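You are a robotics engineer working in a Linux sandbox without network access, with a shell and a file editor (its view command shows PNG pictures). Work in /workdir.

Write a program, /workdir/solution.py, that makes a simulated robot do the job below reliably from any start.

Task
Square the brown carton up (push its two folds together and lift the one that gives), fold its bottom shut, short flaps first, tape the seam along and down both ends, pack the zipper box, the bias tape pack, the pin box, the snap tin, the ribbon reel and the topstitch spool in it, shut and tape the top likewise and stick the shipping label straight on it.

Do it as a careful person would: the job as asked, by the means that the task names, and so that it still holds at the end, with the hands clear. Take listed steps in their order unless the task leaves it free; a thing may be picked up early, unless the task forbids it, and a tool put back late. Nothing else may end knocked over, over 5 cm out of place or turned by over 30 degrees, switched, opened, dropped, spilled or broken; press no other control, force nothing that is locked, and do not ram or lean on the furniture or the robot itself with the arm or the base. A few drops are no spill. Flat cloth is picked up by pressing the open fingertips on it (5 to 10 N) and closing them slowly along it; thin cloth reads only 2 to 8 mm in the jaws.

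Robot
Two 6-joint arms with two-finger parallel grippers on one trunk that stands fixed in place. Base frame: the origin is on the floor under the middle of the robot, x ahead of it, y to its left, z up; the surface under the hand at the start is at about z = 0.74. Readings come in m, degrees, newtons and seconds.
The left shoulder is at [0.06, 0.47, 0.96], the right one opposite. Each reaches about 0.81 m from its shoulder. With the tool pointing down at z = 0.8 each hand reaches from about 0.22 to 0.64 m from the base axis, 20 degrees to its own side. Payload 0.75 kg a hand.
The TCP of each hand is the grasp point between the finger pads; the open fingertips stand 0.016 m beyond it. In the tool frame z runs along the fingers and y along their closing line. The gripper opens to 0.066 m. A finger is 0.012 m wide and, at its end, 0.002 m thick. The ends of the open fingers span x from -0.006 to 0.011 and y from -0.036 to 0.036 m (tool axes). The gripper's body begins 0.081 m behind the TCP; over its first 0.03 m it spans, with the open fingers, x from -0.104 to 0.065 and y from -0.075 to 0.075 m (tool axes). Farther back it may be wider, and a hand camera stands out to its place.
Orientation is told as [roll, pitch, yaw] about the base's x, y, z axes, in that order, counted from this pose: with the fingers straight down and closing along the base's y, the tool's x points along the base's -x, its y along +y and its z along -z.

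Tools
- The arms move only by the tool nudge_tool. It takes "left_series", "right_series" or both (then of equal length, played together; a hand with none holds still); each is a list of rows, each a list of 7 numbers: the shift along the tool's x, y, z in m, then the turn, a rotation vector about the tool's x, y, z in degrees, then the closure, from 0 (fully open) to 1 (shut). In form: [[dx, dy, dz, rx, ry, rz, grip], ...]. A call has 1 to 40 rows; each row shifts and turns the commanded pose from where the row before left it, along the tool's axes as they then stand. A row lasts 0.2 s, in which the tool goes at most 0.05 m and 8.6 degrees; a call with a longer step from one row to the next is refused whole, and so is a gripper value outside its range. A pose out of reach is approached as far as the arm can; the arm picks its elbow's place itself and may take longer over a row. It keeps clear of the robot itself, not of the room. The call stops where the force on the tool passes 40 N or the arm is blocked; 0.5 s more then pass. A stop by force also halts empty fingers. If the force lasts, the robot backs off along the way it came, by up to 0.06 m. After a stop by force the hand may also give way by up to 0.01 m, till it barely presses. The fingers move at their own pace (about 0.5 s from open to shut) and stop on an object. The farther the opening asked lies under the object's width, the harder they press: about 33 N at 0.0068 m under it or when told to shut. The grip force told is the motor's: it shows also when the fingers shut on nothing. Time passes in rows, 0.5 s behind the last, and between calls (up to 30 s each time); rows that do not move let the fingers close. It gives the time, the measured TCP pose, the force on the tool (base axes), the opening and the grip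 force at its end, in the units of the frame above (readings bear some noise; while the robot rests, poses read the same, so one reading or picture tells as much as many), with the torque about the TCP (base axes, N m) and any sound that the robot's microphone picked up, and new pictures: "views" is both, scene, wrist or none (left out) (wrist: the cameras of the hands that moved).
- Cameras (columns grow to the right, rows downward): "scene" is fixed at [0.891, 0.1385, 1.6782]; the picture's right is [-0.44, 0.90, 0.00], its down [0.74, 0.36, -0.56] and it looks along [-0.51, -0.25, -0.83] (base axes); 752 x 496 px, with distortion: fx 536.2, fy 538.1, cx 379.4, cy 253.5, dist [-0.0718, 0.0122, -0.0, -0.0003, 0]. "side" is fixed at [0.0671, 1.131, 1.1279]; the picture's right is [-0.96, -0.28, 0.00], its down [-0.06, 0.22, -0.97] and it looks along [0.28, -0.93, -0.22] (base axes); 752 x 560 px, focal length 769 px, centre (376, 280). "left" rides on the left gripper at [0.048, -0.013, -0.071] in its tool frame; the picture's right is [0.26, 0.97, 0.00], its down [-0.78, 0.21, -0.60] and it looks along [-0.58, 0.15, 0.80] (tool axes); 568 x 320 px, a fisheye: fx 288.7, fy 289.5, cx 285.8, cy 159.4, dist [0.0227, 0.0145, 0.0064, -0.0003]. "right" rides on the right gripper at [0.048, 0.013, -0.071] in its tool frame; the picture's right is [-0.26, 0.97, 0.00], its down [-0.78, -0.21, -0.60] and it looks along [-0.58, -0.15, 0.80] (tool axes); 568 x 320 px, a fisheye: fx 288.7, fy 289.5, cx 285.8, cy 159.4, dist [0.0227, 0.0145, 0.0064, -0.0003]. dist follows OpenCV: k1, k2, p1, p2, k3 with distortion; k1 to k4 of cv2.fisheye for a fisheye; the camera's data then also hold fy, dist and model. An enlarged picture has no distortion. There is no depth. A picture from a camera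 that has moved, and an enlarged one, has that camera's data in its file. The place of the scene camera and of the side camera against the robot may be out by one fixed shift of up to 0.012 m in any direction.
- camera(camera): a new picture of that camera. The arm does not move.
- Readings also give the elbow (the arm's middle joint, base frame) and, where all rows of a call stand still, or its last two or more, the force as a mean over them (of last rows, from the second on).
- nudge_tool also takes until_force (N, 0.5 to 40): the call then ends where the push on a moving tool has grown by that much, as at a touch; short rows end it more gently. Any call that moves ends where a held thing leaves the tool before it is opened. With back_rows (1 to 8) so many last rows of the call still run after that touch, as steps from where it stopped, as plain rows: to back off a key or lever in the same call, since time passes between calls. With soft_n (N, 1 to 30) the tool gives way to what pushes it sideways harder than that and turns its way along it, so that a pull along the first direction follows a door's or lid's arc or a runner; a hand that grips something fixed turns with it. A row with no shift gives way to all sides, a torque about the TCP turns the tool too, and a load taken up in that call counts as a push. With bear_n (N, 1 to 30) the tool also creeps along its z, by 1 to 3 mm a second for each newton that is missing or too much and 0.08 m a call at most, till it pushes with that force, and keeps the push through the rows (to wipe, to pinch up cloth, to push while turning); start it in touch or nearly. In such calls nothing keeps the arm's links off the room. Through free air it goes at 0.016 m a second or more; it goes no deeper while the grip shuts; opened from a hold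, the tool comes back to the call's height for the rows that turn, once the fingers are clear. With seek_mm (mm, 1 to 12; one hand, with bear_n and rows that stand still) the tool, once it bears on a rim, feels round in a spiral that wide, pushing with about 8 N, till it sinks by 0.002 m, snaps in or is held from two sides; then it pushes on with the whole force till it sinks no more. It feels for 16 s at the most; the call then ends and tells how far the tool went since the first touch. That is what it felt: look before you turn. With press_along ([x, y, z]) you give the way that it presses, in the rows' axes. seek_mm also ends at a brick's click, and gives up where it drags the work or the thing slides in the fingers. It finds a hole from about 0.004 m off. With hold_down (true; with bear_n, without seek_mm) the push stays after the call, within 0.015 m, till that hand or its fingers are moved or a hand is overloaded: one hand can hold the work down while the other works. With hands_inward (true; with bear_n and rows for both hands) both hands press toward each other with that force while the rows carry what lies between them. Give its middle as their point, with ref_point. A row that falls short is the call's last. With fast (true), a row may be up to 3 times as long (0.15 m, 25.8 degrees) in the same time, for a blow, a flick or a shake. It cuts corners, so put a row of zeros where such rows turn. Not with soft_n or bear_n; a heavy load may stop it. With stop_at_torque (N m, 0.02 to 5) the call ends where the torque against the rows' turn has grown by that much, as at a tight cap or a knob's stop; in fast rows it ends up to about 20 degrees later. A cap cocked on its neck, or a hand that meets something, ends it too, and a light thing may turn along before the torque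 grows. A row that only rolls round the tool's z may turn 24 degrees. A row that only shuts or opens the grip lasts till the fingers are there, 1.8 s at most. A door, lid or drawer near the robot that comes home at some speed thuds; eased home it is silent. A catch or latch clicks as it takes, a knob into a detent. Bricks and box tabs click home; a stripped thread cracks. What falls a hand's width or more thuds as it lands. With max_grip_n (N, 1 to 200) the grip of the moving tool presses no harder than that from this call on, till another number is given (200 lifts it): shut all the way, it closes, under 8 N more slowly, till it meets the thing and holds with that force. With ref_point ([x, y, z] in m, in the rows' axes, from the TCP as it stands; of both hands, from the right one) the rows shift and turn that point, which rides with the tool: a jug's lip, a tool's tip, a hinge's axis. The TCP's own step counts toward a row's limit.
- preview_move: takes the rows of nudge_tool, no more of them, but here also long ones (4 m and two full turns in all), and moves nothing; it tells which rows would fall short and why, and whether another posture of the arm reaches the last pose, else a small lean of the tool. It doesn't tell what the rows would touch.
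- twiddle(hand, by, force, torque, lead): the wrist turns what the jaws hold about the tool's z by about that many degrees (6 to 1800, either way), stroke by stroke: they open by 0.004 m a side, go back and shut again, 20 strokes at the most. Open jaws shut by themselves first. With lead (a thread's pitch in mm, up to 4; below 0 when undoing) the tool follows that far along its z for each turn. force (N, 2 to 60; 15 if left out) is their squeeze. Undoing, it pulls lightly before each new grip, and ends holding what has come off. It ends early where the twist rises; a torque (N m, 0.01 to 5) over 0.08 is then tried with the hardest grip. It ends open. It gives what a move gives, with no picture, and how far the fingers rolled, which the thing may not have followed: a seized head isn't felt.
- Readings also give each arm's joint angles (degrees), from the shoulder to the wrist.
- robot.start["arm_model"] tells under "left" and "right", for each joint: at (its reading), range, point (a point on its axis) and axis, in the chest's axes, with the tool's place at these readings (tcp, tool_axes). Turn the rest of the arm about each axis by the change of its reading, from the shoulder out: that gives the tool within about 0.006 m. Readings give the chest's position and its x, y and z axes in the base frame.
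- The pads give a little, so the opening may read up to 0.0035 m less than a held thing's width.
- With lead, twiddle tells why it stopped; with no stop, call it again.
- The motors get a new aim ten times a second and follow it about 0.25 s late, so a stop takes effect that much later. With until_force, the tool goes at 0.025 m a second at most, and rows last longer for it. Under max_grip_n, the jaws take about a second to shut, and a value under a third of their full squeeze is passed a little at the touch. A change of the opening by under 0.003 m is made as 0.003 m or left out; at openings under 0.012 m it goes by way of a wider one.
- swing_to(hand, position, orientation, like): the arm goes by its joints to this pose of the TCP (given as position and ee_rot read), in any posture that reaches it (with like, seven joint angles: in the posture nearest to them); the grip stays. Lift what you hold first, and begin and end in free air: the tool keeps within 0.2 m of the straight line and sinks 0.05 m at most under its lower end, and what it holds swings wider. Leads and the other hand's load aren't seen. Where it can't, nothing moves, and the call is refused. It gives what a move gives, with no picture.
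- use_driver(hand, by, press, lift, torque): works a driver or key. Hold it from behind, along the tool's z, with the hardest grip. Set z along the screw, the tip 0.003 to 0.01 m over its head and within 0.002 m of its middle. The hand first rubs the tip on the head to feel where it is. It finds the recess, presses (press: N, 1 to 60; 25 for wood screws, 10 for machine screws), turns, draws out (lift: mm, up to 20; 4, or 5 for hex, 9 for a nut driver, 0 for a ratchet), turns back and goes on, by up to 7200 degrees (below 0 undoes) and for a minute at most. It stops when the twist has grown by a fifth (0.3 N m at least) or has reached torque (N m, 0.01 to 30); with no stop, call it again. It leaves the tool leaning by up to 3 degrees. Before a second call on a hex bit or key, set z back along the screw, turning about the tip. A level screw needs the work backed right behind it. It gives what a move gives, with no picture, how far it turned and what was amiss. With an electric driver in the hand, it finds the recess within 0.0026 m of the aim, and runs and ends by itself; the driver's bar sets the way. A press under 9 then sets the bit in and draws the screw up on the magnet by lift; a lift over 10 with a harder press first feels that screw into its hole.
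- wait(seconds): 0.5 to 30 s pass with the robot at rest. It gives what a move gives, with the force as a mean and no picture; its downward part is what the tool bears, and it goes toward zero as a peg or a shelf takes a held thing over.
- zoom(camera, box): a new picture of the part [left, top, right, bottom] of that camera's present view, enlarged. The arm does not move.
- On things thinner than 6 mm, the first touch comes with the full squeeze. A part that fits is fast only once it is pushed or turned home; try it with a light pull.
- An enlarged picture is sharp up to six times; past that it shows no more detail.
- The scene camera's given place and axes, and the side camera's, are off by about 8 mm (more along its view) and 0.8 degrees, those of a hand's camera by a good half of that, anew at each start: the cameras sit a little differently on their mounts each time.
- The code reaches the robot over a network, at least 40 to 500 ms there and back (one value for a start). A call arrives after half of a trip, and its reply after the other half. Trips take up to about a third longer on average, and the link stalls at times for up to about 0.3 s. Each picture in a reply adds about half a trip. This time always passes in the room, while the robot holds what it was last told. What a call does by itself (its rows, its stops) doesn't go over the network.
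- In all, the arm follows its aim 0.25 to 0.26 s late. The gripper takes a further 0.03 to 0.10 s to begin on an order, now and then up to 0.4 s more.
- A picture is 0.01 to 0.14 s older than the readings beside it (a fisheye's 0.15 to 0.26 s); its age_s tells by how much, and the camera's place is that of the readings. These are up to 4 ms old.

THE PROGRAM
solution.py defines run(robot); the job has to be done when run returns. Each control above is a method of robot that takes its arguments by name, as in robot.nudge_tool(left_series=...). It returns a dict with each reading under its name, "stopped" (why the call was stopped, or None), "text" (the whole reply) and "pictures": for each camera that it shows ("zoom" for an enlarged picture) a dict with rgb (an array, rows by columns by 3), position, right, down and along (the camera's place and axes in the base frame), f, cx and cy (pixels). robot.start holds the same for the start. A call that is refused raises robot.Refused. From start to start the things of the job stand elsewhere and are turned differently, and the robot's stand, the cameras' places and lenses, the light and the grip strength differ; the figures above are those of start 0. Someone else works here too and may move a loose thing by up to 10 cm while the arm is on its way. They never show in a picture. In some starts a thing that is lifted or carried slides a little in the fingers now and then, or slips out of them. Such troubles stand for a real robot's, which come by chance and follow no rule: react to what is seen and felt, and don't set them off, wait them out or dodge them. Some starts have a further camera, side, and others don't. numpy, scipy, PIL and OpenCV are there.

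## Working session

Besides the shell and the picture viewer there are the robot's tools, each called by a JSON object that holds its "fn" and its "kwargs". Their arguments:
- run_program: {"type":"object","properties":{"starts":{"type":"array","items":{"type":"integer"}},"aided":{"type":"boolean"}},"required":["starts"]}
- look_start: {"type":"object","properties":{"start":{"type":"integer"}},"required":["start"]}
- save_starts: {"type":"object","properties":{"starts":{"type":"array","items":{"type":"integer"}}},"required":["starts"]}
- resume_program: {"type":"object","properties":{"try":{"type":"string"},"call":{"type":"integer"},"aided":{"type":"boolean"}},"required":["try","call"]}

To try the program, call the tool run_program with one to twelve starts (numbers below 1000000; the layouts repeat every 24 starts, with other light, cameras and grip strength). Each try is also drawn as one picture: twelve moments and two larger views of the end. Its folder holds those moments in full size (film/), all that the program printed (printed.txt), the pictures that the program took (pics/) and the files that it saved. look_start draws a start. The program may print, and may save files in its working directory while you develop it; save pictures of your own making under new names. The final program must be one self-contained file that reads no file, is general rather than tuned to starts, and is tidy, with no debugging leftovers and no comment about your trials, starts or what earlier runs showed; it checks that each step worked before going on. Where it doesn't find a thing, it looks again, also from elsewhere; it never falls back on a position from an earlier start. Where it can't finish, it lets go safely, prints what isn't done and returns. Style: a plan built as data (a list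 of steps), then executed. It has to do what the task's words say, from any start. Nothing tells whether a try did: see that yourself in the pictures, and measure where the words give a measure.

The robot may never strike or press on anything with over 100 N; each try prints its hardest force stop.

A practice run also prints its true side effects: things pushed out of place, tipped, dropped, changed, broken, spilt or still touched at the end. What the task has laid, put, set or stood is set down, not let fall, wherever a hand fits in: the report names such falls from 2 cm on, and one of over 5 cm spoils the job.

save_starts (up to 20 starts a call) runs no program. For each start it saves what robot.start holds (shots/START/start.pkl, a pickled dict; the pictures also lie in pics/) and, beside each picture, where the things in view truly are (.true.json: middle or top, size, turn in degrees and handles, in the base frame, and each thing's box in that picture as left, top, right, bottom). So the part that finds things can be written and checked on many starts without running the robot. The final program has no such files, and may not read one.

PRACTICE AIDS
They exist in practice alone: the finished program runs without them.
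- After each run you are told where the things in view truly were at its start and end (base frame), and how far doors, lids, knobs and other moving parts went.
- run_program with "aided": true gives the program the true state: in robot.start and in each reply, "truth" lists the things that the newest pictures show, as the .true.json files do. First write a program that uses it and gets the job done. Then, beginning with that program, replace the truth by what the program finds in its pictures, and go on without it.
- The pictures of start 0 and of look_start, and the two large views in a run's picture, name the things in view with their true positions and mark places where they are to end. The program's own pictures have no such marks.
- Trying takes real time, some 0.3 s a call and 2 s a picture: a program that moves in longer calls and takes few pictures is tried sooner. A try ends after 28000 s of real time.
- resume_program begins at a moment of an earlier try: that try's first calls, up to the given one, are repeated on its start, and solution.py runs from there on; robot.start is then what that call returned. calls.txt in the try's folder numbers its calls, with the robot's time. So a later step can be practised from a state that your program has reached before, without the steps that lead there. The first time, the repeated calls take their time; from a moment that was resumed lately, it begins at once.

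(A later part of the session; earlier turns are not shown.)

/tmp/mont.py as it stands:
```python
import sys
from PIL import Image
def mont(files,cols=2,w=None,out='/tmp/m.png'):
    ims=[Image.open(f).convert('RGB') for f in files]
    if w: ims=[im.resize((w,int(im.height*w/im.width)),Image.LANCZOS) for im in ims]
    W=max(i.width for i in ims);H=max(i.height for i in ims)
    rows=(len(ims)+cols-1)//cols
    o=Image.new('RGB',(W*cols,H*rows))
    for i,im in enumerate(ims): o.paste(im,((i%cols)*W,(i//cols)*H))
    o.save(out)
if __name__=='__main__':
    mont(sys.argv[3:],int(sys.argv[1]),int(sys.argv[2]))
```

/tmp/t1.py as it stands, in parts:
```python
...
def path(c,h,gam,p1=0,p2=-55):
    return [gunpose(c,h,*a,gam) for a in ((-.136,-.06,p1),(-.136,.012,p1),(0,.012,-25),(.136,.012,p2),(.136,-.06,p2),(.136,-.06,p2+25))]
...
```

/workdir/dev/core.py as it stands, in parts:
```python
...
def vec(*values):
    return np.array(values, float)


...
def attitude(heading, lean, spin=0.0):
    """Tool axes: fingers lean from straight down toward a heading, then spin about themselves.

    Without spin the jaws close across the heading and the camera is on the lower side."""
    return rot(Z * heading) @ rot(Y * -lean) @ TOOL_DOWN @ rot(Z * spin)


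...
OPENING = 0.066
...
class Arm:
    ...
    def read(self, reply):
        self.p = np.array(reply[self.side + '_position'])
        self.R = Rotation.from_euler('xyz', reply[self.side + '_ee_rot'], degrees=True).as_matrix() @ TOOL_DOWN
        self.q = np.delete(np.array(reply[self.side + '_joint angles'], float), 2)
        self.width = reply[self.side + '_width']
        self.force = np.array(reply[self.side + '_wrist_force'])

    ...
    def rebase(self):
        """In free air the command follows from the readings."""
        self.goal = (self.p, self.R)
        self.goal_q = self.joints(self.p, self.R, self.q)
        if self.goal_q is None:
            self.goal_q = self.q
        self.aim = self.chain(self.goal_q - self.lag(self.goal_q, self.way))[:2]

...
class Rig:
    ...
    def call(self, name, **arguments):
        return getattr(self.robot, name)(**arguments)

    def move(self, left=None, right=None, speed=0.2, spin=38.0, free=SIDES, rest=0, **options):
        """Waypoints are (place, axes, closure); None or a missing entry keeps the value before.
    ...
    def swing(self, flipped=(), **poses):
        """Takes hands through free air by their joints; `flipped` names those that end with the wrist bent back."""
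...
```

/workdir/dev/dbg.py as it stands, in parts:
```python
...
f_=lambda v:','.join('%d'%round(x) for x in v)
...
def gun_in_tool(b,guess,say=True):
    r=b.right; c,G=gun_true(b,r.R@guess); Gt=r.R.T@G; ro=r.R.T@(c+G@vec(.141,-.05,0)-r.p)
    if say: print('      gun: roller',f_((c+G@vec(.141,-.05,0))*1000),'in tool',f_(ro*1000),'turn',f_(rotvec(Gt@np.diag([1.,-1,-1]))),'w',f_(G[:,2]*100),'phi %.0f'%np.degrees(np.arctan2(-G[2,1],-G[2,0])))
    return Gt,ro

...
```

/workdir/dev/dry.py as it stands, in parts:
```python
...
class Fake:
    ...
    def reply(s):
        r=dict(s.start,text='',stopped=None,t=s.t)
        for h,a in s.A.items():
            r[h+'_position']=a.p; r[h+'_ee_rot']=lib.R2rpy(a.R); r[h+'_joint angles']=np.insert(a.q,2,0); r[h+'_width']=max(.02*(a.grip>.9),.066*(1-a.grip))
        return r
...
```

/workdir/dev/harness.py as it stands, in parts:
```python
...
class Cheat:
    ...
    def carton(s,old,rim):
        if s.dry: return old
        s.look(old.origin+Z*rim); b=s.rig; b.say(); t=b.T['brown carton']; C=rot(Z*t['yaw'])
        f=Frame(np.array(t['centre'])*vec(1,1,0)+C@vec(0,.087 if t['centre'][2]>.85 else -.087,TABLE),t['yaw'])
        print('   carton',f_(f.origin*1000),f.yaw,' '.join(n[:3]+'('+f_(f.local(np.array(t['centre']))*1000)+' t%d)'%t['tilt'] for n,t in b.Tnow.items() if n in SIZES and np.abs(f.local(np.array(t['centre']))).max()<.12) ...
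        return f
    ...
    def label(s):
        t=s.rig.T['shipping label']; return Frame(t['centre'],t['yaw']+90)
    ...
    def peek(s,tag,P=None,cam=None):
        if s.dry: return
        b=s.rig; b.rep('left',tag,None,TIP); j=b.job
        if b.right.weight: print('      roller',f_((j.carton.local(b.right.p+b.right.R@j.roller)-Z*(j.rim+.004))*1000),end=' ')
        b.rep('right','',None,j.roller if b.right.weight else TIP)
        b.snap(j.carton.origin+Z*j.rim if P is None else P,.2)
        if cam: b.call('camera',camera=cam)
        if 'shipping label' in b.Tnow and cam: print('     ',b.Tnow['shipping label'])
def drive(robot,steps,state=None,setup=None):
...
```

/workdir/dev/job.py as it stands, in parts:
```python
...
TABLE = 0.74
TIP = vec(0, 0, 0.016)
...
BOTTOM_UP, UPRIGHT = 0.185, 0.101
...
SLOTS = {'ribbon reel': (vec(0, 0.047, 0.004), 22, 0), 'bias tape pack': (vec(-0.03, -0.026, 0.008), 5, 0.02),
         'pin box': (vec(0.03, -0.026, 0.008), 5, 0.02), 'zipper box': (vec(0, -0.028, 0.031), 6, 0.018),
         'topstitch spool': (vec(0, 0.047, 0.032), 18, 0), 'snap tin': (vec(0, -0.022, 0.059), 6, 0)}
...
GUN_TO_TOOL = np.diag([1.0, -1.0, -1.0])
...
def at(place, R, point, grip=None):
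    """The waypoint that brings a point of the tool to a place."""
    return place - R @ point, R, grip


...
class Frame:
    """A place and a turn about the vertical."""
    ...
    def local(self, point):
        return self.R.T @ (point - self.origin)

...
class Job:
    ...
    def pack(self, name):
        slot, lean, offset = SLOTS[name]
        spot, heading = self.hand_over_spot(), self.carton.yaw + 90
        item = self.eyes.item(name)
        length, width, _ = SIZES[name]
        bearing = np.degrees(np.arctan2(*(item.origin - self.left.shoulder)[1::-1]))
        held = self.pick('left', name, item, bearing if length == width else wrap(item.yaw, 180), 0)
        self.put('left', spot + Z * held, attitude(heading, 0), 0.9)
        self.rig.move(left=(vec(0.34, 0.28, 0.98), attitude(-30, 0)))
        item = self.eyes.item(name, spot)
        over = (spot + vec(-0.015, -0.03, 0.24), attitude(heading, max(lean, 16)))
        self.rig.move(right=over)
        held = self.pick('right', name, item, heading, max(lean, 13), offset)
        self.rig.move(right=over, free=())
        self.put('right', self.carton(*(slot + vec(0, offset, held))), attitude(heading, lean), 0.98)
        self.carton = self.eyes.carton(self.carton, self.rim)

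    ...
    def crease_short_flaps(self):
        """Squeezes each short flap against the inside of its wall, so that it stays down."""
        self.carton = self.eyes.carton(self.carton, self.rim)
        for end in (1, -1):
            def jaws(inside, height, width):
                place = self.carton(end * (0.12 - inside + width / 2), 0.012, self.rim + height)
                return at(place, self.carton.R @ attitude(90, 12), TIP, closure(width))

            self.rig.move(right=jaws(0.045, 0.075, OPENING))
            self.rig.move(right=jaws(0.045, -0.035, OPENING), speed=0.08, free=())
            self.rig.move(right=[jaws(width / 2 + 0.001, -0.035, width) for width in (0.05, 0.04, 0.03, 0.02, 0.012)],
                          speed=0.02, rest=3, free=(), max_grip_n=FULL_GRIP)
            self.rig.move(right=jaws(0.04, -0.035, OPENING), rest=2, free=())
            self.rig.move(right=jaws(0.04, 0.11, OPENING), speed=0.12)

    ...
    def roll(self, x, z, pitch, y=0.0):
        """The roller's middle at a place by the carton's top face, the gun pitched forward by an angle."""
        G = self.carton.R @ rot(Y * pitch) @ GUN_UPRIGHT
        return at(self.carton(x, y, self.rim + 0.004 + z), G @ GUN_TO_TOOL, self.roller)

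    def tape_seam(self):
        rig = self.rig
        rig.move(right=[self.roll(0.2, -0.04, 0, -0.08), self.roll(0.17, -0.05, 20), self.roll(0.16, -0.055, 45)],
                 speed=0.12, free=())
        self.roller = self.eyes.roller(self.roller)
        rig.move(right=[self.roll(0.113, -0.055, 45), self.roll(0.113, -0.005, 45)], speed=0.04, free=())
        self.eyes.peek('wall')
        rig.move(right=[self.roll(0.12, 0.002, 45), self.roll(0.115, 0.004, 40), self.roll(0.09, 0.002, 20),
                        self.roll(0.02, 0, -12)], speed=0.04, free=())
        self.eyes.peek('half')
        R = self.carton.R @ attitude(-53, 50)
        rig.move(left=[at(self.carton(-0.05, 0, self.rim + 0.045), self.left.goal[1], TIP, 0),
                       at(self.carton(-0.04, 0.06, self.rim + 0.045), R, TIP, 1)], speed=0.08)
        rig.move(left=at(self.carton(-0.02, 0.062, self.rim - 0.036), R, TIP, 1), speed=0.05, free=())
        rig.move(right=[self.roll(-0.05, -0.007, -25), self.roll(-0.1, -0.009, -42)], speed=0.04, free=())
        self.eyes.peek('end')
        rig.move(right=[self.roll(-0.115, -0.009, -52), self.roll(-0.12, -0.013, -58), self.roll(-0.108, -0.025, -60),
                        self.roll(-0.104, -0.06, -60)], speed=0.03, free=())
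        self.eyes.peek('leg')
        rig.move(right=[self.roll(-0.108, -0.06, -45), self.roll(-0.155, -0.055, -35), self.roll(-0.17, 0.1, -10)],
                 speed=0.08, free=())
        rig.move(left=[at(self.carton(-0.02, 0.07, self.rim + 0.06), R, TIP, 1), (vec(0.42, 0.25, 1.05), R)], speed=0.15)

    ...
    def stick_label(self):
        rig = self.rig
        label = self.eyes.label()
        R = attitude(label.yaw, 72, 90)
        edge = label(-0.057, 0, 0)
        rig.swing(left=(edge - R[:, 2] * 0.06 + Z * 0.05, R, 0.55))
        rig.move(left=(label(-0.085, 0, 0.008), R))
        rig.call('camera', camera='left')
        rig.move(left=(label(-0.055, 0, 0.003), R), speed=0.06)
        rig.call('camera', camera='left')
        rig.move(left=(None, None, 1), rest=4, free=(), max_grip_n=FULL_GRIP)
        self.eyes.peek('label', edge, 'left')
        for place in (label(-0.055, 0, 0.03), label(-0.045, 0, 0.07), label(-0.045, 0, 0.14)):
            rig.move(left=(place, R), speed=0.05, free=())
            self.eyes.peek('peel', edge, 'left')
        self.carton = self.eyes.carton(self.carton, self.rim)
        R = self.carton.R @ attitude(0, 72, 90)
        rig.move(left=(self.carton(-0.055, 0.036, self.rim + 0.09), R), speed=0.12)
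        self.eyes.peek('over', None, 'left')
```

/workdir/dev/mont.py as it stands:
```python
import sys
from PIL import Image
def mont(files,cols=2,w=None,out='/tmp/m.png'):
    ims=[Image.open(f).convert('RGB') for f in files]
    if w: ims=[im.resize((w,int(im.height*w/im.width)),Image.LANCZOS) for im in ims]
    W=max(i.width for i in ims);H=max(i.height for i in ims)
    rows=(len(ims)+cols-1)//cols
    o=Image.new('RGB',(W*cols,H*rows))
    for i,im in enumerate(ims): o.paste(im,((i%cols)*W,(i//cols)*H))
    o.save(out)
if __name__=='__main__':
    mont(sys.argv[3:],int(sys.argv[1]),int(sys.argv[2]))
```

View /workdir/runs/059_start23/film.png

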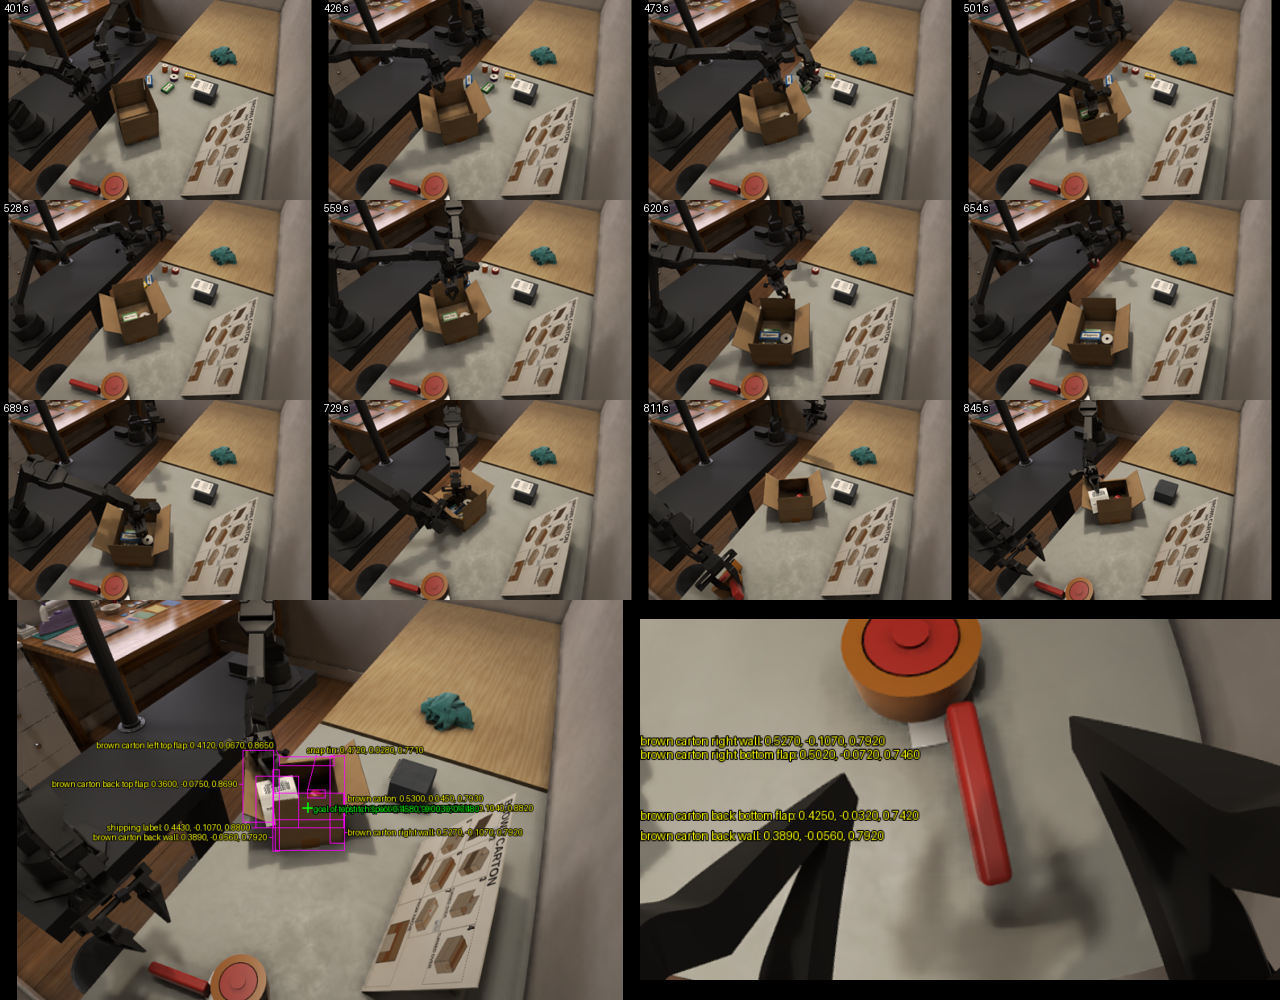

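```bash
cd /workdir; python3 - <<'E'
s=open('dev/job.py').read()
s=s.replace("""        over = (spot + vec(-0.015, -0.03, 0.24), attitude(heading, max(lean, 16)))
""","""        over = (spot + vec(-0.015, -0.03, 0.225 + held), attitude(heading, max(lean, 20)))
""")
s=s.replace("attitude(heading, lean), 0.98)","attitude(heading, lean), over[0][2])")
open('dev/job.py','w').write(s)
E
cat > solution.py <<'E'
import sys
sys.path.insert(0,'/workdir/dev')
from harness import *
def setup(j):
    j.carton,j.rim=Frame(vec(.4325,-.142,TABLE),-45),UPRIGHT
    if not j.eyes.dry:
        for a in (j.left,j.right): a.rebase()
        j.right.grip=.2; j.left.grip=0
        j.carton=j.eyes.carton(j.carton,j.rim)
def run(robot):
    drive(robot,[('pack',n) for n in list(SLOTS)[4:]]+[('fold_short_flaps',),('crease_short_flaps',),('fold_long_flaps',49),('take_gun',),('tape_seam',),('return_gun',),('stick_label',)],'spread',lambda j:(setattr(j.rig,'n',271),setup(j)))
E
python3 dev/dry.py 23 2>&1 | cut -c1-200 | head -12
```

```text
Traceback (most recent call last):
  File "/workdir/dev/dry.py", line 61, in <module>
    os.chdir('/tmp'); sp=importlib.util.spec_from_file_location('sol','/workdir/solution.py'); m=importlib.util.module_from_spec(sp); sp.loader.exec_module(m); m.run(f); print('dry ok, t=%.0f'%f.t)
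                                                                                                                                                                ~~~~~^^^
  File "/workdir/solution.py", line 11, in run
    drive(robot,[('pack',n) for n in list(SLOTS)[4:]]+[('fold_short_flaps',),('crease_short_flaps',),('fold_long_flaps',49),('take_gun',),('tape_seam',),('return_gun',),('stick_label',)],'spread',lamb
    ~~~~~^^^^^^^^^^^^^^^^^^^^^^^^^^^^^^^^^^^^^^^^^^^^^^^^^^^^^^^^^^^^^^^^^^^^^^^^^^^^^^^^^^^^^^^^^^^^^^^^^^^^^^^^^^^^^^^^^^^^^^^^^^^^^^^^^^^^^^^^^^^^^^^^^^^^^^^^^^^^^^^^^^^^^^^^^^^^^^^^^^^^^^^^^^^^^^^
  File "/workdir/dev/harness.py", line 50, in drive
    print(f'== {name} {args} call {b.n} t={b.reply.get("t",0):.0f}')
                                           ^^^^^^^
AttributeError: 'DRig' object has no attribute 'reply'
```

{"fn": "resume_program", "kwargs": {"try": "059_start23", "call": 271, "aided": true}}

```text
start 23: the program ran to its end; ended at 859 s after 127 calls; force stops 0; side effects: parcel label is still touched; picture: runs/060_start23/film.png
truly, at the start (base frame, m): brown carton middle [0.477, -0.055, 0.742], turned -90.0 degrees; zipper box middle [0.337, 0.163, 0.754], turned -59.0 degrees; brown carton inside top [0.432, -0.055, 0.828], turned -90.0 degrees; bias tape pack middle [0.474, 0.132, 0.751], turned 70.0 degrees; pin box middle [0.558, 0.334, 0.752], turned 9.0 degrees; snap tin middle [0.445, 0.342, 0.755], turned 91.0 degrees; ribbon reel middle [0.467, 0.267, 0.754], turned 104.0 degrees; topstitch spool middle [0.377, 0.316, 0.768], turned 40.0 degrees; shipping label middle [0.672, 0.21, 0.815], turned -90.0 degrees; brown carton left bottom flap middle [0.387, -0.02, 0.749], turned to 0.0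 degrees (shut 90.0, open 0.0); brown carton front bottom flap middle [0.383, -0.055, 0.742], turned to 0.0 degrees (shut 90.0, open 0.0); brown carton back bottom flap middle [0.383, -0.225, 0.752], turned to 0.0 degrees (shut 90.0, open 0.0); brown carton left wall middle [0.477, -0.02, 0.749], turned to 2.0 degrees (shut 90.0, open 0.0); brown carton right bottom flap middle [0.387, -0.26, 0.745], turned to -0.0 degrees (shut 90.0, open 0.0); brown carton back wall middle [0.477, -0.225, 0.752], turned to 178.0 degrees (shut 90.0, open 0.0); brown carton right wall middle [0.477, -0.26, 0.745], turned to 2.0 degrees (shut 90.0, open 0.0)
truly, at the end (base frame, m): brown carton middle [0.471, -0.082, 0.792], turned -41.0 degrees; zipper box middle [0.436, -0.21, 0.785], turned 50.0 degrees; bias tape pack middle [0.41, -0.176, 0.757], turned 51.0 degrees; pin box middle [0.455, -0.216, 0.759], turned 49.0 degrees; snap tin middle [0.364, -0.152, 0.763], turned -48.0 degrees; ribbon reel middle [0.446, -0.114, 0.758], turned 178.0 degrees; topstitch spool middle [0.448, -0.11, 0.803], turned 139.0 degrees; shipping label middle [0.433, -0.114, 0.912], turned -129.0 degrees; brown carton front top flap middle [0.442, -0.114, 0.843], turned to 90.6 degrees (shut 90.0, open 0.0); brown carton back top flap middle [0.39, -0.184, 0.843], turned to 90.3 degrees (shut 90.0, open 0.0); brown carton left top flap middle [0.346, -0.087, 0.807], turned to 138.0 degrees (shut 90.0, open 0.0); red tape gun middle [0.517, -0.493, 0.769], turned 16.0 degrees; brown carton left wall middle [0.324, -0.069, 0.792], turned to 87.9 degrees (shut 90.0, open 0.0); brown carton right top flap middle [0.474, -0.202, 0.837], turned to 93.2 degrees (shut 90.0, open 0.0); brown carton left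 bottom flap middle [0.358, -0.096, 0.745], turned to 89.7 degrees (shut 90.0, open 0.0); brown carton back wall middle [0.361, -0.217, 0.792], turned to 92.1 degrees (shut 90.0, open 0.0)
truly, parts that move: brown carton left bottom flap turns from 90 (shut) to 0 (open) degrees: 0 at the start, 0 to 90.9 on the way, 89.7 at the end; brown carton front bottom flap turns from 90 (shut) to 0 (open) degrees: 0 at the start, 0 to 90.3 on the way, 90 at the end; brown carton back bottom flap turns from 90 (shut) to 0 (open) degrees: 0 at the start, 0 to 90.3 on the way, 90 at the end; brown carton left wall turns from 90 (shut) to 0 (open) degrees: 2 at the start, 2 to 87.9 on the way, 87.9 at the end; brown carton right bottom flap turns from 90 (shut) to 0 (open) degrees: -0 at the start, -0 to 93.7 on the way, 89.7 at the end; brown carton back wall turns from 90 (shut) to 0 (open) degrees: 178 at the start, 92.1 to 178 on the way, 92.1 at the end; brown carton right wall turns from 90 (shut) to 0 (open) degrees: 2 at the start, 2 to 87.9 on the way, 87.9 at the end; brown carton front top flap turns from 90 (shut) to 0 (open) degrees: -48 at the start, -48 to 91.4 on the way, 90.6 at the end
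-37.0 tilt 91)  bt=90 fb=90 ft=91 lt=138 lw=87 rt=101
[368]leg l p=455,-96,852 e=11,-12,47 r=-4,-2,1 F=-1,0,20 w=0
      roller -95,7,-43 [368] r p=351,-77,802 e=12,-1,17 r=-2,-4,0 F=-1,-1,5 w=26
   [369] T carton(471,-82,792 yaw -41.0 tilt 90) gun(263,13,923 yaw -37.0 tilt 91)  bt=90 fb=90 ft=91 lt=138 lw=87 rt=101
== return_gun [] call 371 t=810
== stick_label [] call 376 t=830
[383]label l p=634,210,815 e=2,-1,3 r=1,-1,0 F=-7,3,6 w=0
[383] r p=471,-522,873 e=2,0,5 r=0,-1,0 F=2,0,-1 w=66
   [384] T carton(471,-82,792 yaw -41.0 tilt 90) gun(517,-493,769 yaw 16.0 tilt 0)  bt=90 rb=89 rt=93 rw=87
      {'name': 'shipping label', 'centre': [0.673, 0.21, 0.82], 'size': [0.092, 0.114, 0.0], 'yaw': -89.0, 'tilt': 0, 'foot_top_z': [0.815, 0.826]}
[386]peel l p=632,213,840 e=0,3,-1 r=0,0,0 F=3,-2,-3 w=0
[386] r p=471,-522,873 e=2,0,5 r=0,-1,0 F=2,0,-1 w=66
   [387] T carton(471,-82,792 yaw -41.0 tilt 90) gun(517,-493,769 yaw 16.0 tilt 0)  bt=90 rb=89 rt=93 rw=87
      {'name': 'shipping label', 'centre': [0.668, 0.214, 0.833], 'size': [0.092, 0.114, 0.0], 'yaw': -87.0, 'tilt': 20, 'foot_top_z': [0.815, 0.852]}
[389]peel l p=643,210,882 e=0,0,2 r=0,0,0 F=0,0,-3 w=0
[389] r p=472,-522,874 e=2,0,6 r=0,-1,0 F=2,0,-2 w=66
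   [390] T carton(471,-82,792 yaw -41.0 tilt 90) gun(517,-493,769 yaw 16.0 tilt 0)  bt=90 rb=89 rt=93 rw=87
      {'name': 'shipping label', 'centre': [0.675, 0.211, 0.866], 'size': [0.092, 0.114, 0.0], 'yaw': -88.0, 'tilt': 32, 'foot_top_z': [0.837, 0.895]}
[392]peel l p=644,210,953 e=1,0,3 r=0,0,0 F=0,0,-2 w=0
[392] r p=471,-522,874 e=2,0,6 r=0,-1,0 F=0,0,-1 w=66
   [393] T carton(471,-82,792 yaw -41.0 tilt 90) gun(517,-493,769 yaw 16.0 tilt 0)  bt=90 rb=89 rt=93 rw=87
      {'name': 'shipping label', 'centre': [0.675, 0.213, 0.936], 'size': [0.092, 0.114, 0.0], 'yaw': -87.0, 'tilt': 32, 'foot_top_z': [0.907, 0.965]}
   [395] T carton(471,-82,792 yaw -41.0 tilt 90) gun(517,-493,769 yaw 16.0 tilt 0)  bt=90 rb=89 rt=93 rw=87
   carton 414,-148,740 -41.0 zip(58,-33,45 t0) bia(16,-24,17 t7) pin(76,-25,19 t0) sna(-35,-36,23 t171) rib(2,46,18 t0) top(1,51,63 t56)
[396]over l p=407,-95,928 e=0,0,0 r=0,0,0 F=-2,3,0 w=0
[396] r p=472,-522,874 e=2,0,7 r=0,-1,0 F=0,0,-1 w=66
   [397] T carton(471,-82,792 yaw -41.0 tilt 90) gun(517,-493,769 yaw 16.0 tilt 0)  bt=90 ft=90 lb=89 lt=138 lw=87 rt=93
      {'name': 'shipping label', 'centre': [0.433, -0.114, 0.912], 'size': [0.092, 0.114, 0.0], 'yaw': -129.0, 'tilt': 32, 'foot_top_z': [0.883, 0.94]}
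== end call 398
```

```bash
cd /workdir; sed -n '1,/368.leg/p' runs/060_start23/printed.txt | cut -c1-230; ls runs/060_start23/pics/*.png | xargs -n1 basename | tr '\n' ' '; ls runs/060_start23
```

```text
   [272] T carton(491,-79,792 yaw -45.0 tilt 90)  bt=-49 ft=-47 lt=-1 lw=87 rt=0 rw=87
   carton 429,-141,740 -45.0 zip(7,-28,43 t3) bia(-23,-26,18 t7) pin(35,-26,19 t7) rib(4,48,18 t0)
== pack ['topstitch spool'] call 272 t=587
   [293] T carton(488,-84,792 yaw -45.0 tilt 90)  bt=-49 ft=-47 lt=-1 lw=87 rt=0 rw=87
   carton 426,-146,740 -45.0 zip(10,-36,43 t4) bia(-24,-26,18 t6) pin(35,-27,19 t7) rib(3,49,18 t0) top(2,51,64 t51)
== pack ['snap tin'] call 293 t=627
   [314] T carton(488,-84,792 yaw -45.0 tilt 90)  bt=-49 ft=-47 lt=-1 lw=87 rt=0 rw=87
   carton 426,-146,740 -45.0 zip(10,-36,43 t4) bia(-23,-27,18 t6) pin(35,-27,19 t7) sna(2,-28,71 t4) rib(3,49,18 t0) top(2,51,64 t51)
== fold_short_flaps [] call 314 t=665
== crease_short_flaps [] call 319 t=682
   [320] T carton(485,-81,792 yaw -45.0 tilt 90)  bt=-49 ft=-47 lt=56 rb=90 rt=59 rw=87
   carton 423,-143,740 -45.0 zip(11,-37,43 t4) bia(-23,-27,18 t6) pin(35,-27,19 t7) sna(2,-30,71 t4) rib(4,48,18 t0) top(3,50,64 t51)
   STOP 323 stopped in row 8 (right hand): the held thing left the tool; the commanded pose is now the measured one
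   STOP 328 stopped in row 8 (right hand): the held thing left the tool; the commanded pose is now the measured one
== fold_long_flaps [49] call 330 t=706
   [331] T carton(481,-80,792 yaw -44.0 tilt 90)  bt=-49 ft=-47 lb=89 lt=140 lw=87 rt=91
   carton 421,-143,740 -44.0 zip(58,-32,45 t0) bia(15,-25,15 t2) pin(76,-25,19 t0) sna(-36,-35,23 t176) rib(2,47,18 t0) top(1,51,63 t55)
[335]pinched l p=455,-67,906 e=2,0,2 r=0,-1,0 F=2,1,-2 w=0
[335] r p=375,-217,883 e=1,2,0 r=0,0,0 F=4,3,1 w=3
   [336] T carton(475,-76,792 yaw -41.0 tilt 90)  bb=90 bt=0 ft=9 lt=139 rt=91 rw=87
[339]far l p=423,-110,851 e=8,-4,32 r=-3,-2,0 F=-1,8,19 w=0
[339] r p=369,-226,948 e=0,0,0 r=0,0,0 F=0,0,-3 w=46
   [340] T carton(475,-79,792 yaw -41.0 tilt 90)  bt=-6 fb=90 ft=91 lb=89 lt=139 lw=87 rt=101
   [344] T carton(475,-79,792 yaw -41.0 tilt 90)  bb=90 bt=90 ft=91 lt=139 lw=87 rt=101
   carton 418,-145,740 -41.0 zip(58,-32,45 t0) bia(15,-25,16 t2) pin(77,-24,19 t0) sna(-35,-35,23 t175) rib(3,47,18 t0) top(2,51,63 t56)
[347]held l p=389,-127,851 e=1,-8,30 r=-3,-2,-1 F=-3,5,17 w=66
[347] r p=385,-236,903 e=0,0,0 r=0,0,0 F=3,2,-2 w=0
   [348] T carton(471,-83,792 yaw -41.0 tilt 90)  bt=90 ft=91 lb=89 lt=139 lw=87 rt=101
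== take_gun [] call 348 t=738
== tape_seam [] call 357 t=766
      gun: roller 531,-253,776 in tool 203,32,-12 turn 0,6,-1 w -60,-80,7 phi 43
   NOTE 360 heard: rip
[360]wall l p=389,-127,851 e=2,-9,30 r=-3,-2,-1 F=-4,6,19 w=66
      roller 123,-1,-18 [360] r p=510,-226,827 e=7,-7,-13 r=-1,-1,-1 F=8,-3,-8 w=23
   [361] T carton(471,-83,792 yaw -41.0 tilt 90) gun(621,-307,894 yaw 146.0 tilt 87)  bt=90 ft=91 lb=89 lt=138 lw=87
   NOTE 362 heard: snap, rip, rip, rip
[362]half l p=389,-127,851 e=2,-9,30 r=-3,-2,-1 F=-2,3,18 w=66
      roller 25,5,6 [362] r p=440,-157,851 e=7,1,6 r=0,-1,0 F=4,1,-1 w=24
   [363] T carton(471,-83,792 yaw -41.0 tilt 90) gun(457,-156,1005 yaw -35.0 tilt 91)  bt=90 ft=91 lb=89 lt=138 lw=87
   NOTE 366 heard: snap
[366]end l p=454,-96,852 e=10,-12,47 r=-4,-2,1 F=-2,0,20 w=0
      roller -93,6,-3 [366] r p=352,-79,842 e=10,0,6 r=0,-2,0 F=1,-3,2 w=22
   [367] T carton(471,-82,792 yaw -41.0 tilt 90) gun(302,-21,985 yaw -37.0 tilt 91)  bt=90 fb=90 ft=91 lt=138 lw=87 rt=101
[368]leg l p=455,-96,852 e=11,-12,47 r=-4,-2,1 F=-1,0,20 w=0
333_zoom.png 343_zoom.png 355_zoom.png 366_zoom.png 377_zoom.png 384_zoom.png 395_zoom.png 401_zoom.png 405_zoom.png 409_zoom.png 413_zoom.png 414_zoom.png 425_zoom.png 427_zoom.png 429_zoom.png 434_zoom.png 436_zoom.png 448_left.png 450_left.png 452_zoom.png 453_left.png 455_zoom.png 456_left.png 458_zoom.png 459_left.png 461_zoom.png 462_left.png 463_zoom.png 465_zoom.png 466_left.png calls.txt
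film
film.png
pics
printed.txt
s293.pkl
s314.pkl
s319.pkl
s330.pkl
s348.pkl
s357.pkl
s371.pkl
s376.pkl
s398.pkl
solution.py
```

```bash
cd /workdir; P=runs/060_start23/pics; python3 dev/mont.py 3 520 $P/355_zoom.png $P/377_zoom.png $P/384_zoom.png $P/395_zoom.png $P/413_zoom.png $P/427_zoom.png $P/429_zoom.png $P/434_zoom.png $P/465_zoom.png; cat dev/x_tape.py
```

```text
import sys
sys.path.insert(0,'/workdir/dev')
from dbg import *
tip=vec(0,0,.016); H=50
GRIP=vec(-.05,-.017,-.005); ROLLER=vec(.141,-.05,0); NOSE=vec(.153,-.05,-.029); GT=np.diag([1.,-1,-1]); UP=rot(Z*-90)@rot(Y*90)
def run(robot):
    b=begin(robot,'top1'); L,Rr=b.left,b.right; Rr.weight=.6
    geom.PAY['right']=(geom.GUN-GRIP)@GT
    C=rot(Z*-37); c=vec(.453,-.136,.934); b.ro=vec(.203,.03,-.005)
    obst(tube=(c-Z*.1,(.124,.089,.1),C))
    def ro(x,z,phi=-10): return at(c+C@vec(x,0,z),C@rot(Y*phi)@UP@b.Gt.T,b.ro)
    def rep(t,cam=True):
        print(t,'roller',f_(C.T@(Rr.p+Rr.R@b.ro-c)*1000),end=' '); b.rep('right',t,None,b.ro,q=True)
        if cam: b.snap(c+C@vec(-.05,0,0),.2); gun_in_tool(b,b.Gt)
    RL=attitude(-90,50,0)
    b.move(left=[at(c+C@vec(-.05,0,.04),L.goal[1],tip,0),at(c+C@vec(-.04,.06,.04),RL,tip,1)],speed=.08)
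    b.move(left=at(c+C@vec(-.02,.062,-.045),RL,tip,1),speed=.05,free=()); b.rep('left','anchor',None,tip)
    b.move(right=[ro(.01,-.006,-14),ro(-.05,-.012,-25),ro(-.1,-.014,-42)],speed=.04,free=()); rep('end')
    b.save('top2')
    b.move(right=[ro(-.115,-.014,-52),ro(-.12,-.018,-58),ro(-.108,-.03,-62),ro(-.104,-.065,-62)],speed=.03,free=()); rep('leg',False); b.rep('left','anchor',None,tip)
    b.save('leg2')
    for phi in (-50,-40,-30):
        b.move(right=ro(-.108,-.065,phi),speed=.03,spin=15,free=()); rep(str(phi),False)
    b.move(right=ro(-.17,-.06,-35),speed=.05,free=()); rep('off',False)
    b.move(right=ro(-.19,.1,-10),speed=.1,free=()); rep('up')
    b.move(left=[at(c+C@vec(-.02,.07,.05),RL,tip,1),(vec(.42,.25,1.05),RL)],speed=.1,free=())
    b.snap(c-Z*.05,.2,'side')
```

View /tmp/m.png

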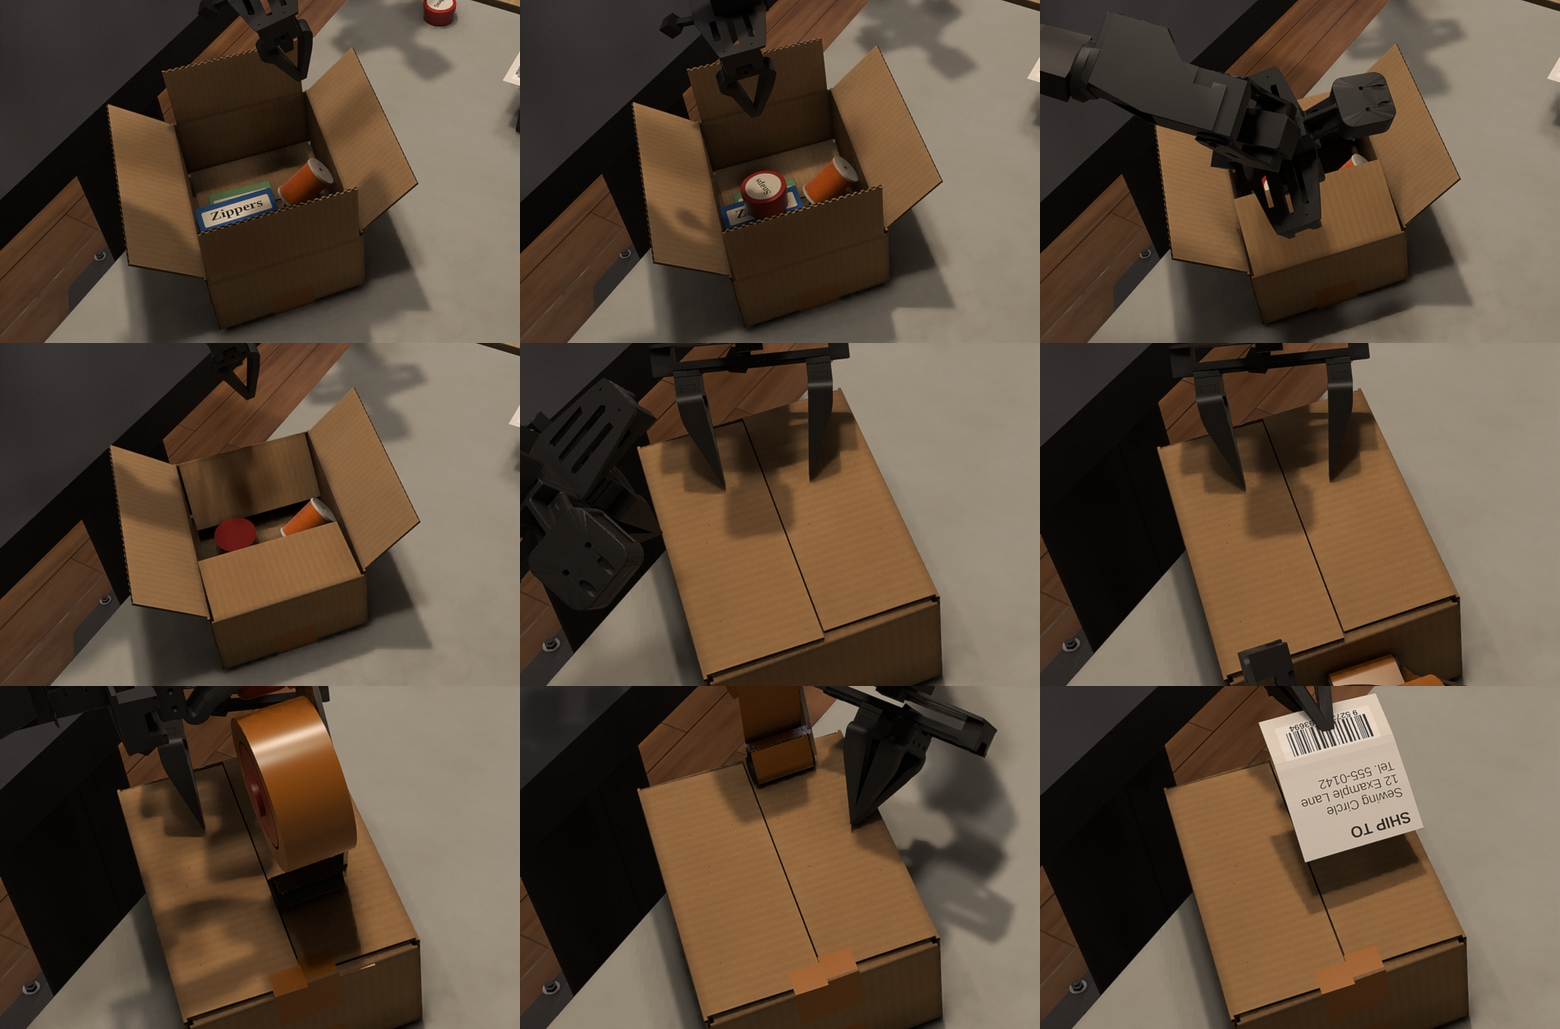

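```bash
cd /workdir; P=runs/060_start23/pics; ls runs/060_start23/film; python3 dev/mont.py 3 520 $P/343_zoom.png runs/060_start23/film/0[2-6]*.png; cat $P/343_zoom.true.json 2>/dev/null | head -c 900
```

```text
00_418s.png
01_440s.png
02_490s.png
03_519s.png
04_547s.png
05_577s.png
06_641s.png
07_677s.png
08_715s.png
09_754s.png
10_839s.png
11_859s.png
```

View /tmp/m.png

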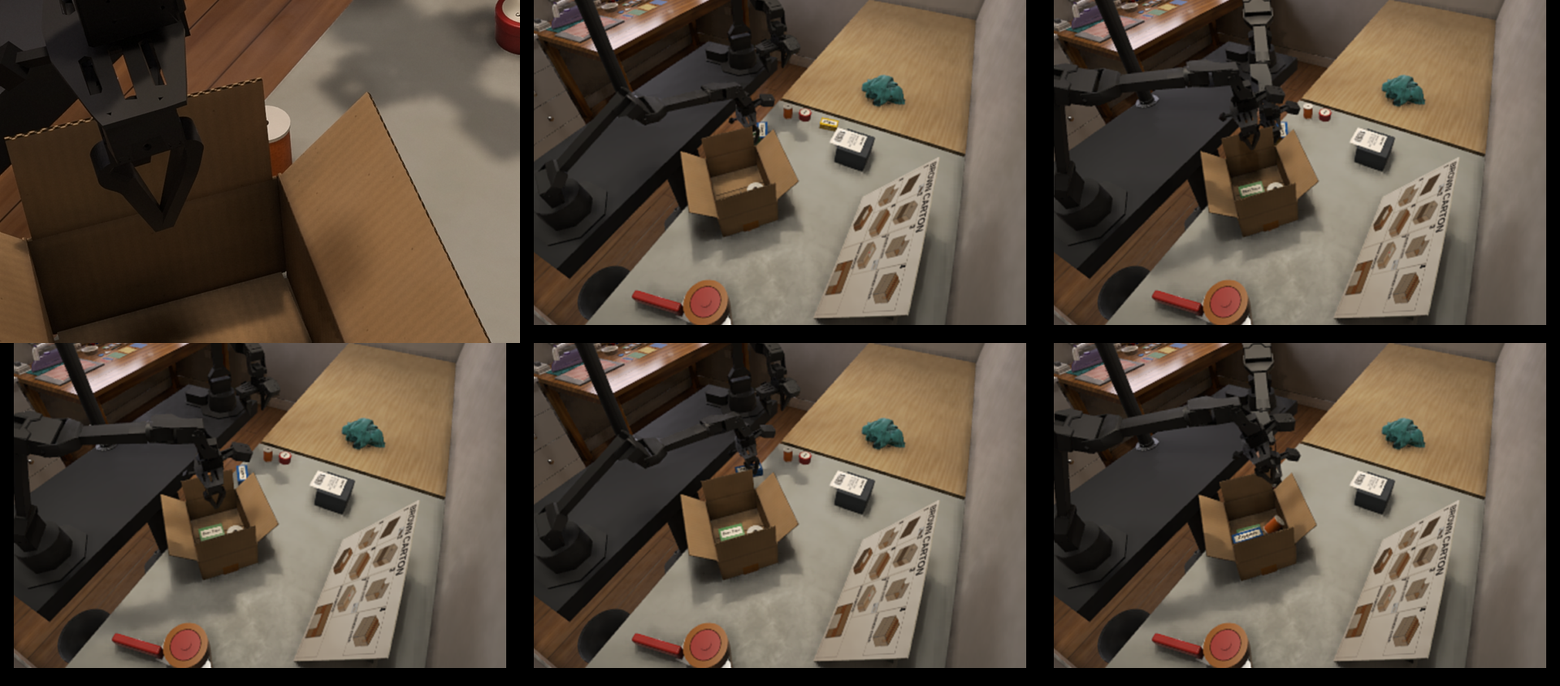

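```bash
cd /workdir; python3 - <<'E'
s=open('dev/job.py').read()
a=s.index("        rig.move(right=[self.roll(0.12, 0.002, 45)"); b=s.index("        self.eyes.peek('half')")
s=s[:a]+"""        rig.move(right=[self.roll(0.118, 0.002, 45), self.roll(0.11, -0.002, 40), self.roll(0.09, -0.012, 20),
                        self.roll(0.02, -0.014, -12)], speed=0.04, free=())
"""+s[b:]
s=s.replace("[self.roll(-0.05, -0.007, -25), self.roll(-0.1, -0.009, -42)]","[self.roll(-0.05, -0.019, -25), self.roll(-0.1, -0.021, -42)]")
s=s.replace("[self.roll(-0.115, -0.009, -52), self.roll(-0.12, -0.013, -58), self.roll(-0.108, -0.025, -60),","[self.roll(-0.118, -0.02, -52), self.roll(-0.124, -0.02, -58), self.roll(-0.11, -0.03, -60),")
s=s.replace("""            self.rig.move(right=jaws(0.045, -0.035, OPENING), speed=0.08, free=())
""","""            self.rig.move(right=jaws(0.045, -0.035, OPENING), speed=0.08, free=())
            self.eyes.peek('down'); self.eyes.carton(self.carton, self.rim)
""")
s=s.replace("""            self.rig.move(right=jaws(0.04, -0.035, OPENING), rest=2, free=())
""","""            self.eyes.peek('shut'); self.eyes.carton(self.carton, self.rim)
            self.rig.move(right=jaws(0.04, -0.035, OPENING), rest=2, free=())
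            self.eyes.peek('open'); self.eyes.carton(self.carton, self.rim)
""")
a=s.index("        self.eyes.peek('label', edge, 'left')")
s=s[:a]+"""        rig.move(left=[(label(-0.055, 0, 0.03), R), (label(-0.045, 0, 0.07), R), (label(-0.045, 0, 0.14), R)],
                 speed=0.06, free=())
        self.carton = self.eyes.carton(self.carton, self.rim)
        top = Frame(self.carton(0, 0.036, self.rim + 0.004), self.carton.yaw)
        R = top.R @ attitude(0, 72, 90)
        press = top.R @ attitude(90, 35)
        rig.move(left=(top(-0.042, 0, 0.1), R), speed=0.12)
        rig.swing(right=at(top(0.04, -0.05, 0.09), press, TIP, 0))
        rig.move(left=(top(-0.042, 0, 0.07), R), speed=0.06)
        self.eyes.peek('over', None, 'left')
        rig.move(left=[(top(-0.042, 0, 0.056), R), (top(-0.05, 0, 0.035), R)], speed=0.03)
        self.eyes.peek('touch', None, 'left')
        rig.move(left=(top(-0.054, 0, 0.02), R), speed=0.03)
        self.eyes.peek('low', None, 'left')
        rig.move(right=[at(top(0.035, 0, 0.05), press, TIP, 1), at(top(0.035, 0, -0.012), press, TIP, 1)], speed=0.06, free=())
        self.eyes.peek('press', None, 'left')
        rig.move(left=(None, None, 0.75), rest=2)
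        rig.move(left=[(top(-0.09, 0, 0.025), R), (top(-0.14, 0.02, 0.08), R)], speed=0.05)
        self.eyes.peek('free', None, 'left')
        rig.move(right=[at(top(-0.045, 0, -0.012), press, TIP, 1), at(top(-0.045, 0, 0.06), press, TIP, 1)], speed=0.06)
        rig.move(right=(vec(0.36, -0.3, 1.0),))
        self.eyes.peek('smooth', None, 'left')
"""
open('dev/job.py','w').write(s)
s=open('dev/harness.py').read()
s=s.replace("""        if cam: b.call(""","""        if b.right.weight and 'red tape gun' in b.Tnow: print('      true roller',f_((j.carton.local(b.right.p+b.right.R@gun_in_tool(b,GUN_TO_TOOL)[1])-Z*(j.rim+.004))*1000))
        if cam: b.call(""")
s=s.replace('b.reply.get("t",0)','getattr(b,"reply",{}).get("t",0)')
open('dev/harness.py','w').write(s)
E
cat > solution.py <<'E'
import sys
sys.path.insert(0,'/workdir/dev')
from harness import *
def run(robot):
    drive(robot,[('crease_short_flaps',),('fold_long_flaps',49),('take_gun',),('tape_seam',),('return_gun',),('stick_label',)],'060_start23/s319.pkl')
E
sed -n 317,321p runs/060_start23/calls.txt; python3 dev/dry.py 23 2>&1 | cut -c1-200 | sed -n '/stick_label/,$p'
```

```text
317 676.5 s nudge_tool
318 679.1 s nudge_tool
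319 682.5 s nudge_tool
320 682.7 s zoom
321 684.4 s nudge_tool
== stick_label [] call 364 t=134
   near [5, 288] r.tip/box=-14@11/12 r.finger/box=-0@11/12
   near [5, 290] l.finger/box=-2@0/3
   near [5, 291] l.finger/box=0@0/12
   near [5, 293] r.tip/box=-16@0/13 r.finger/box=-2@0/13
== end call 383
dry ok, t=183
```

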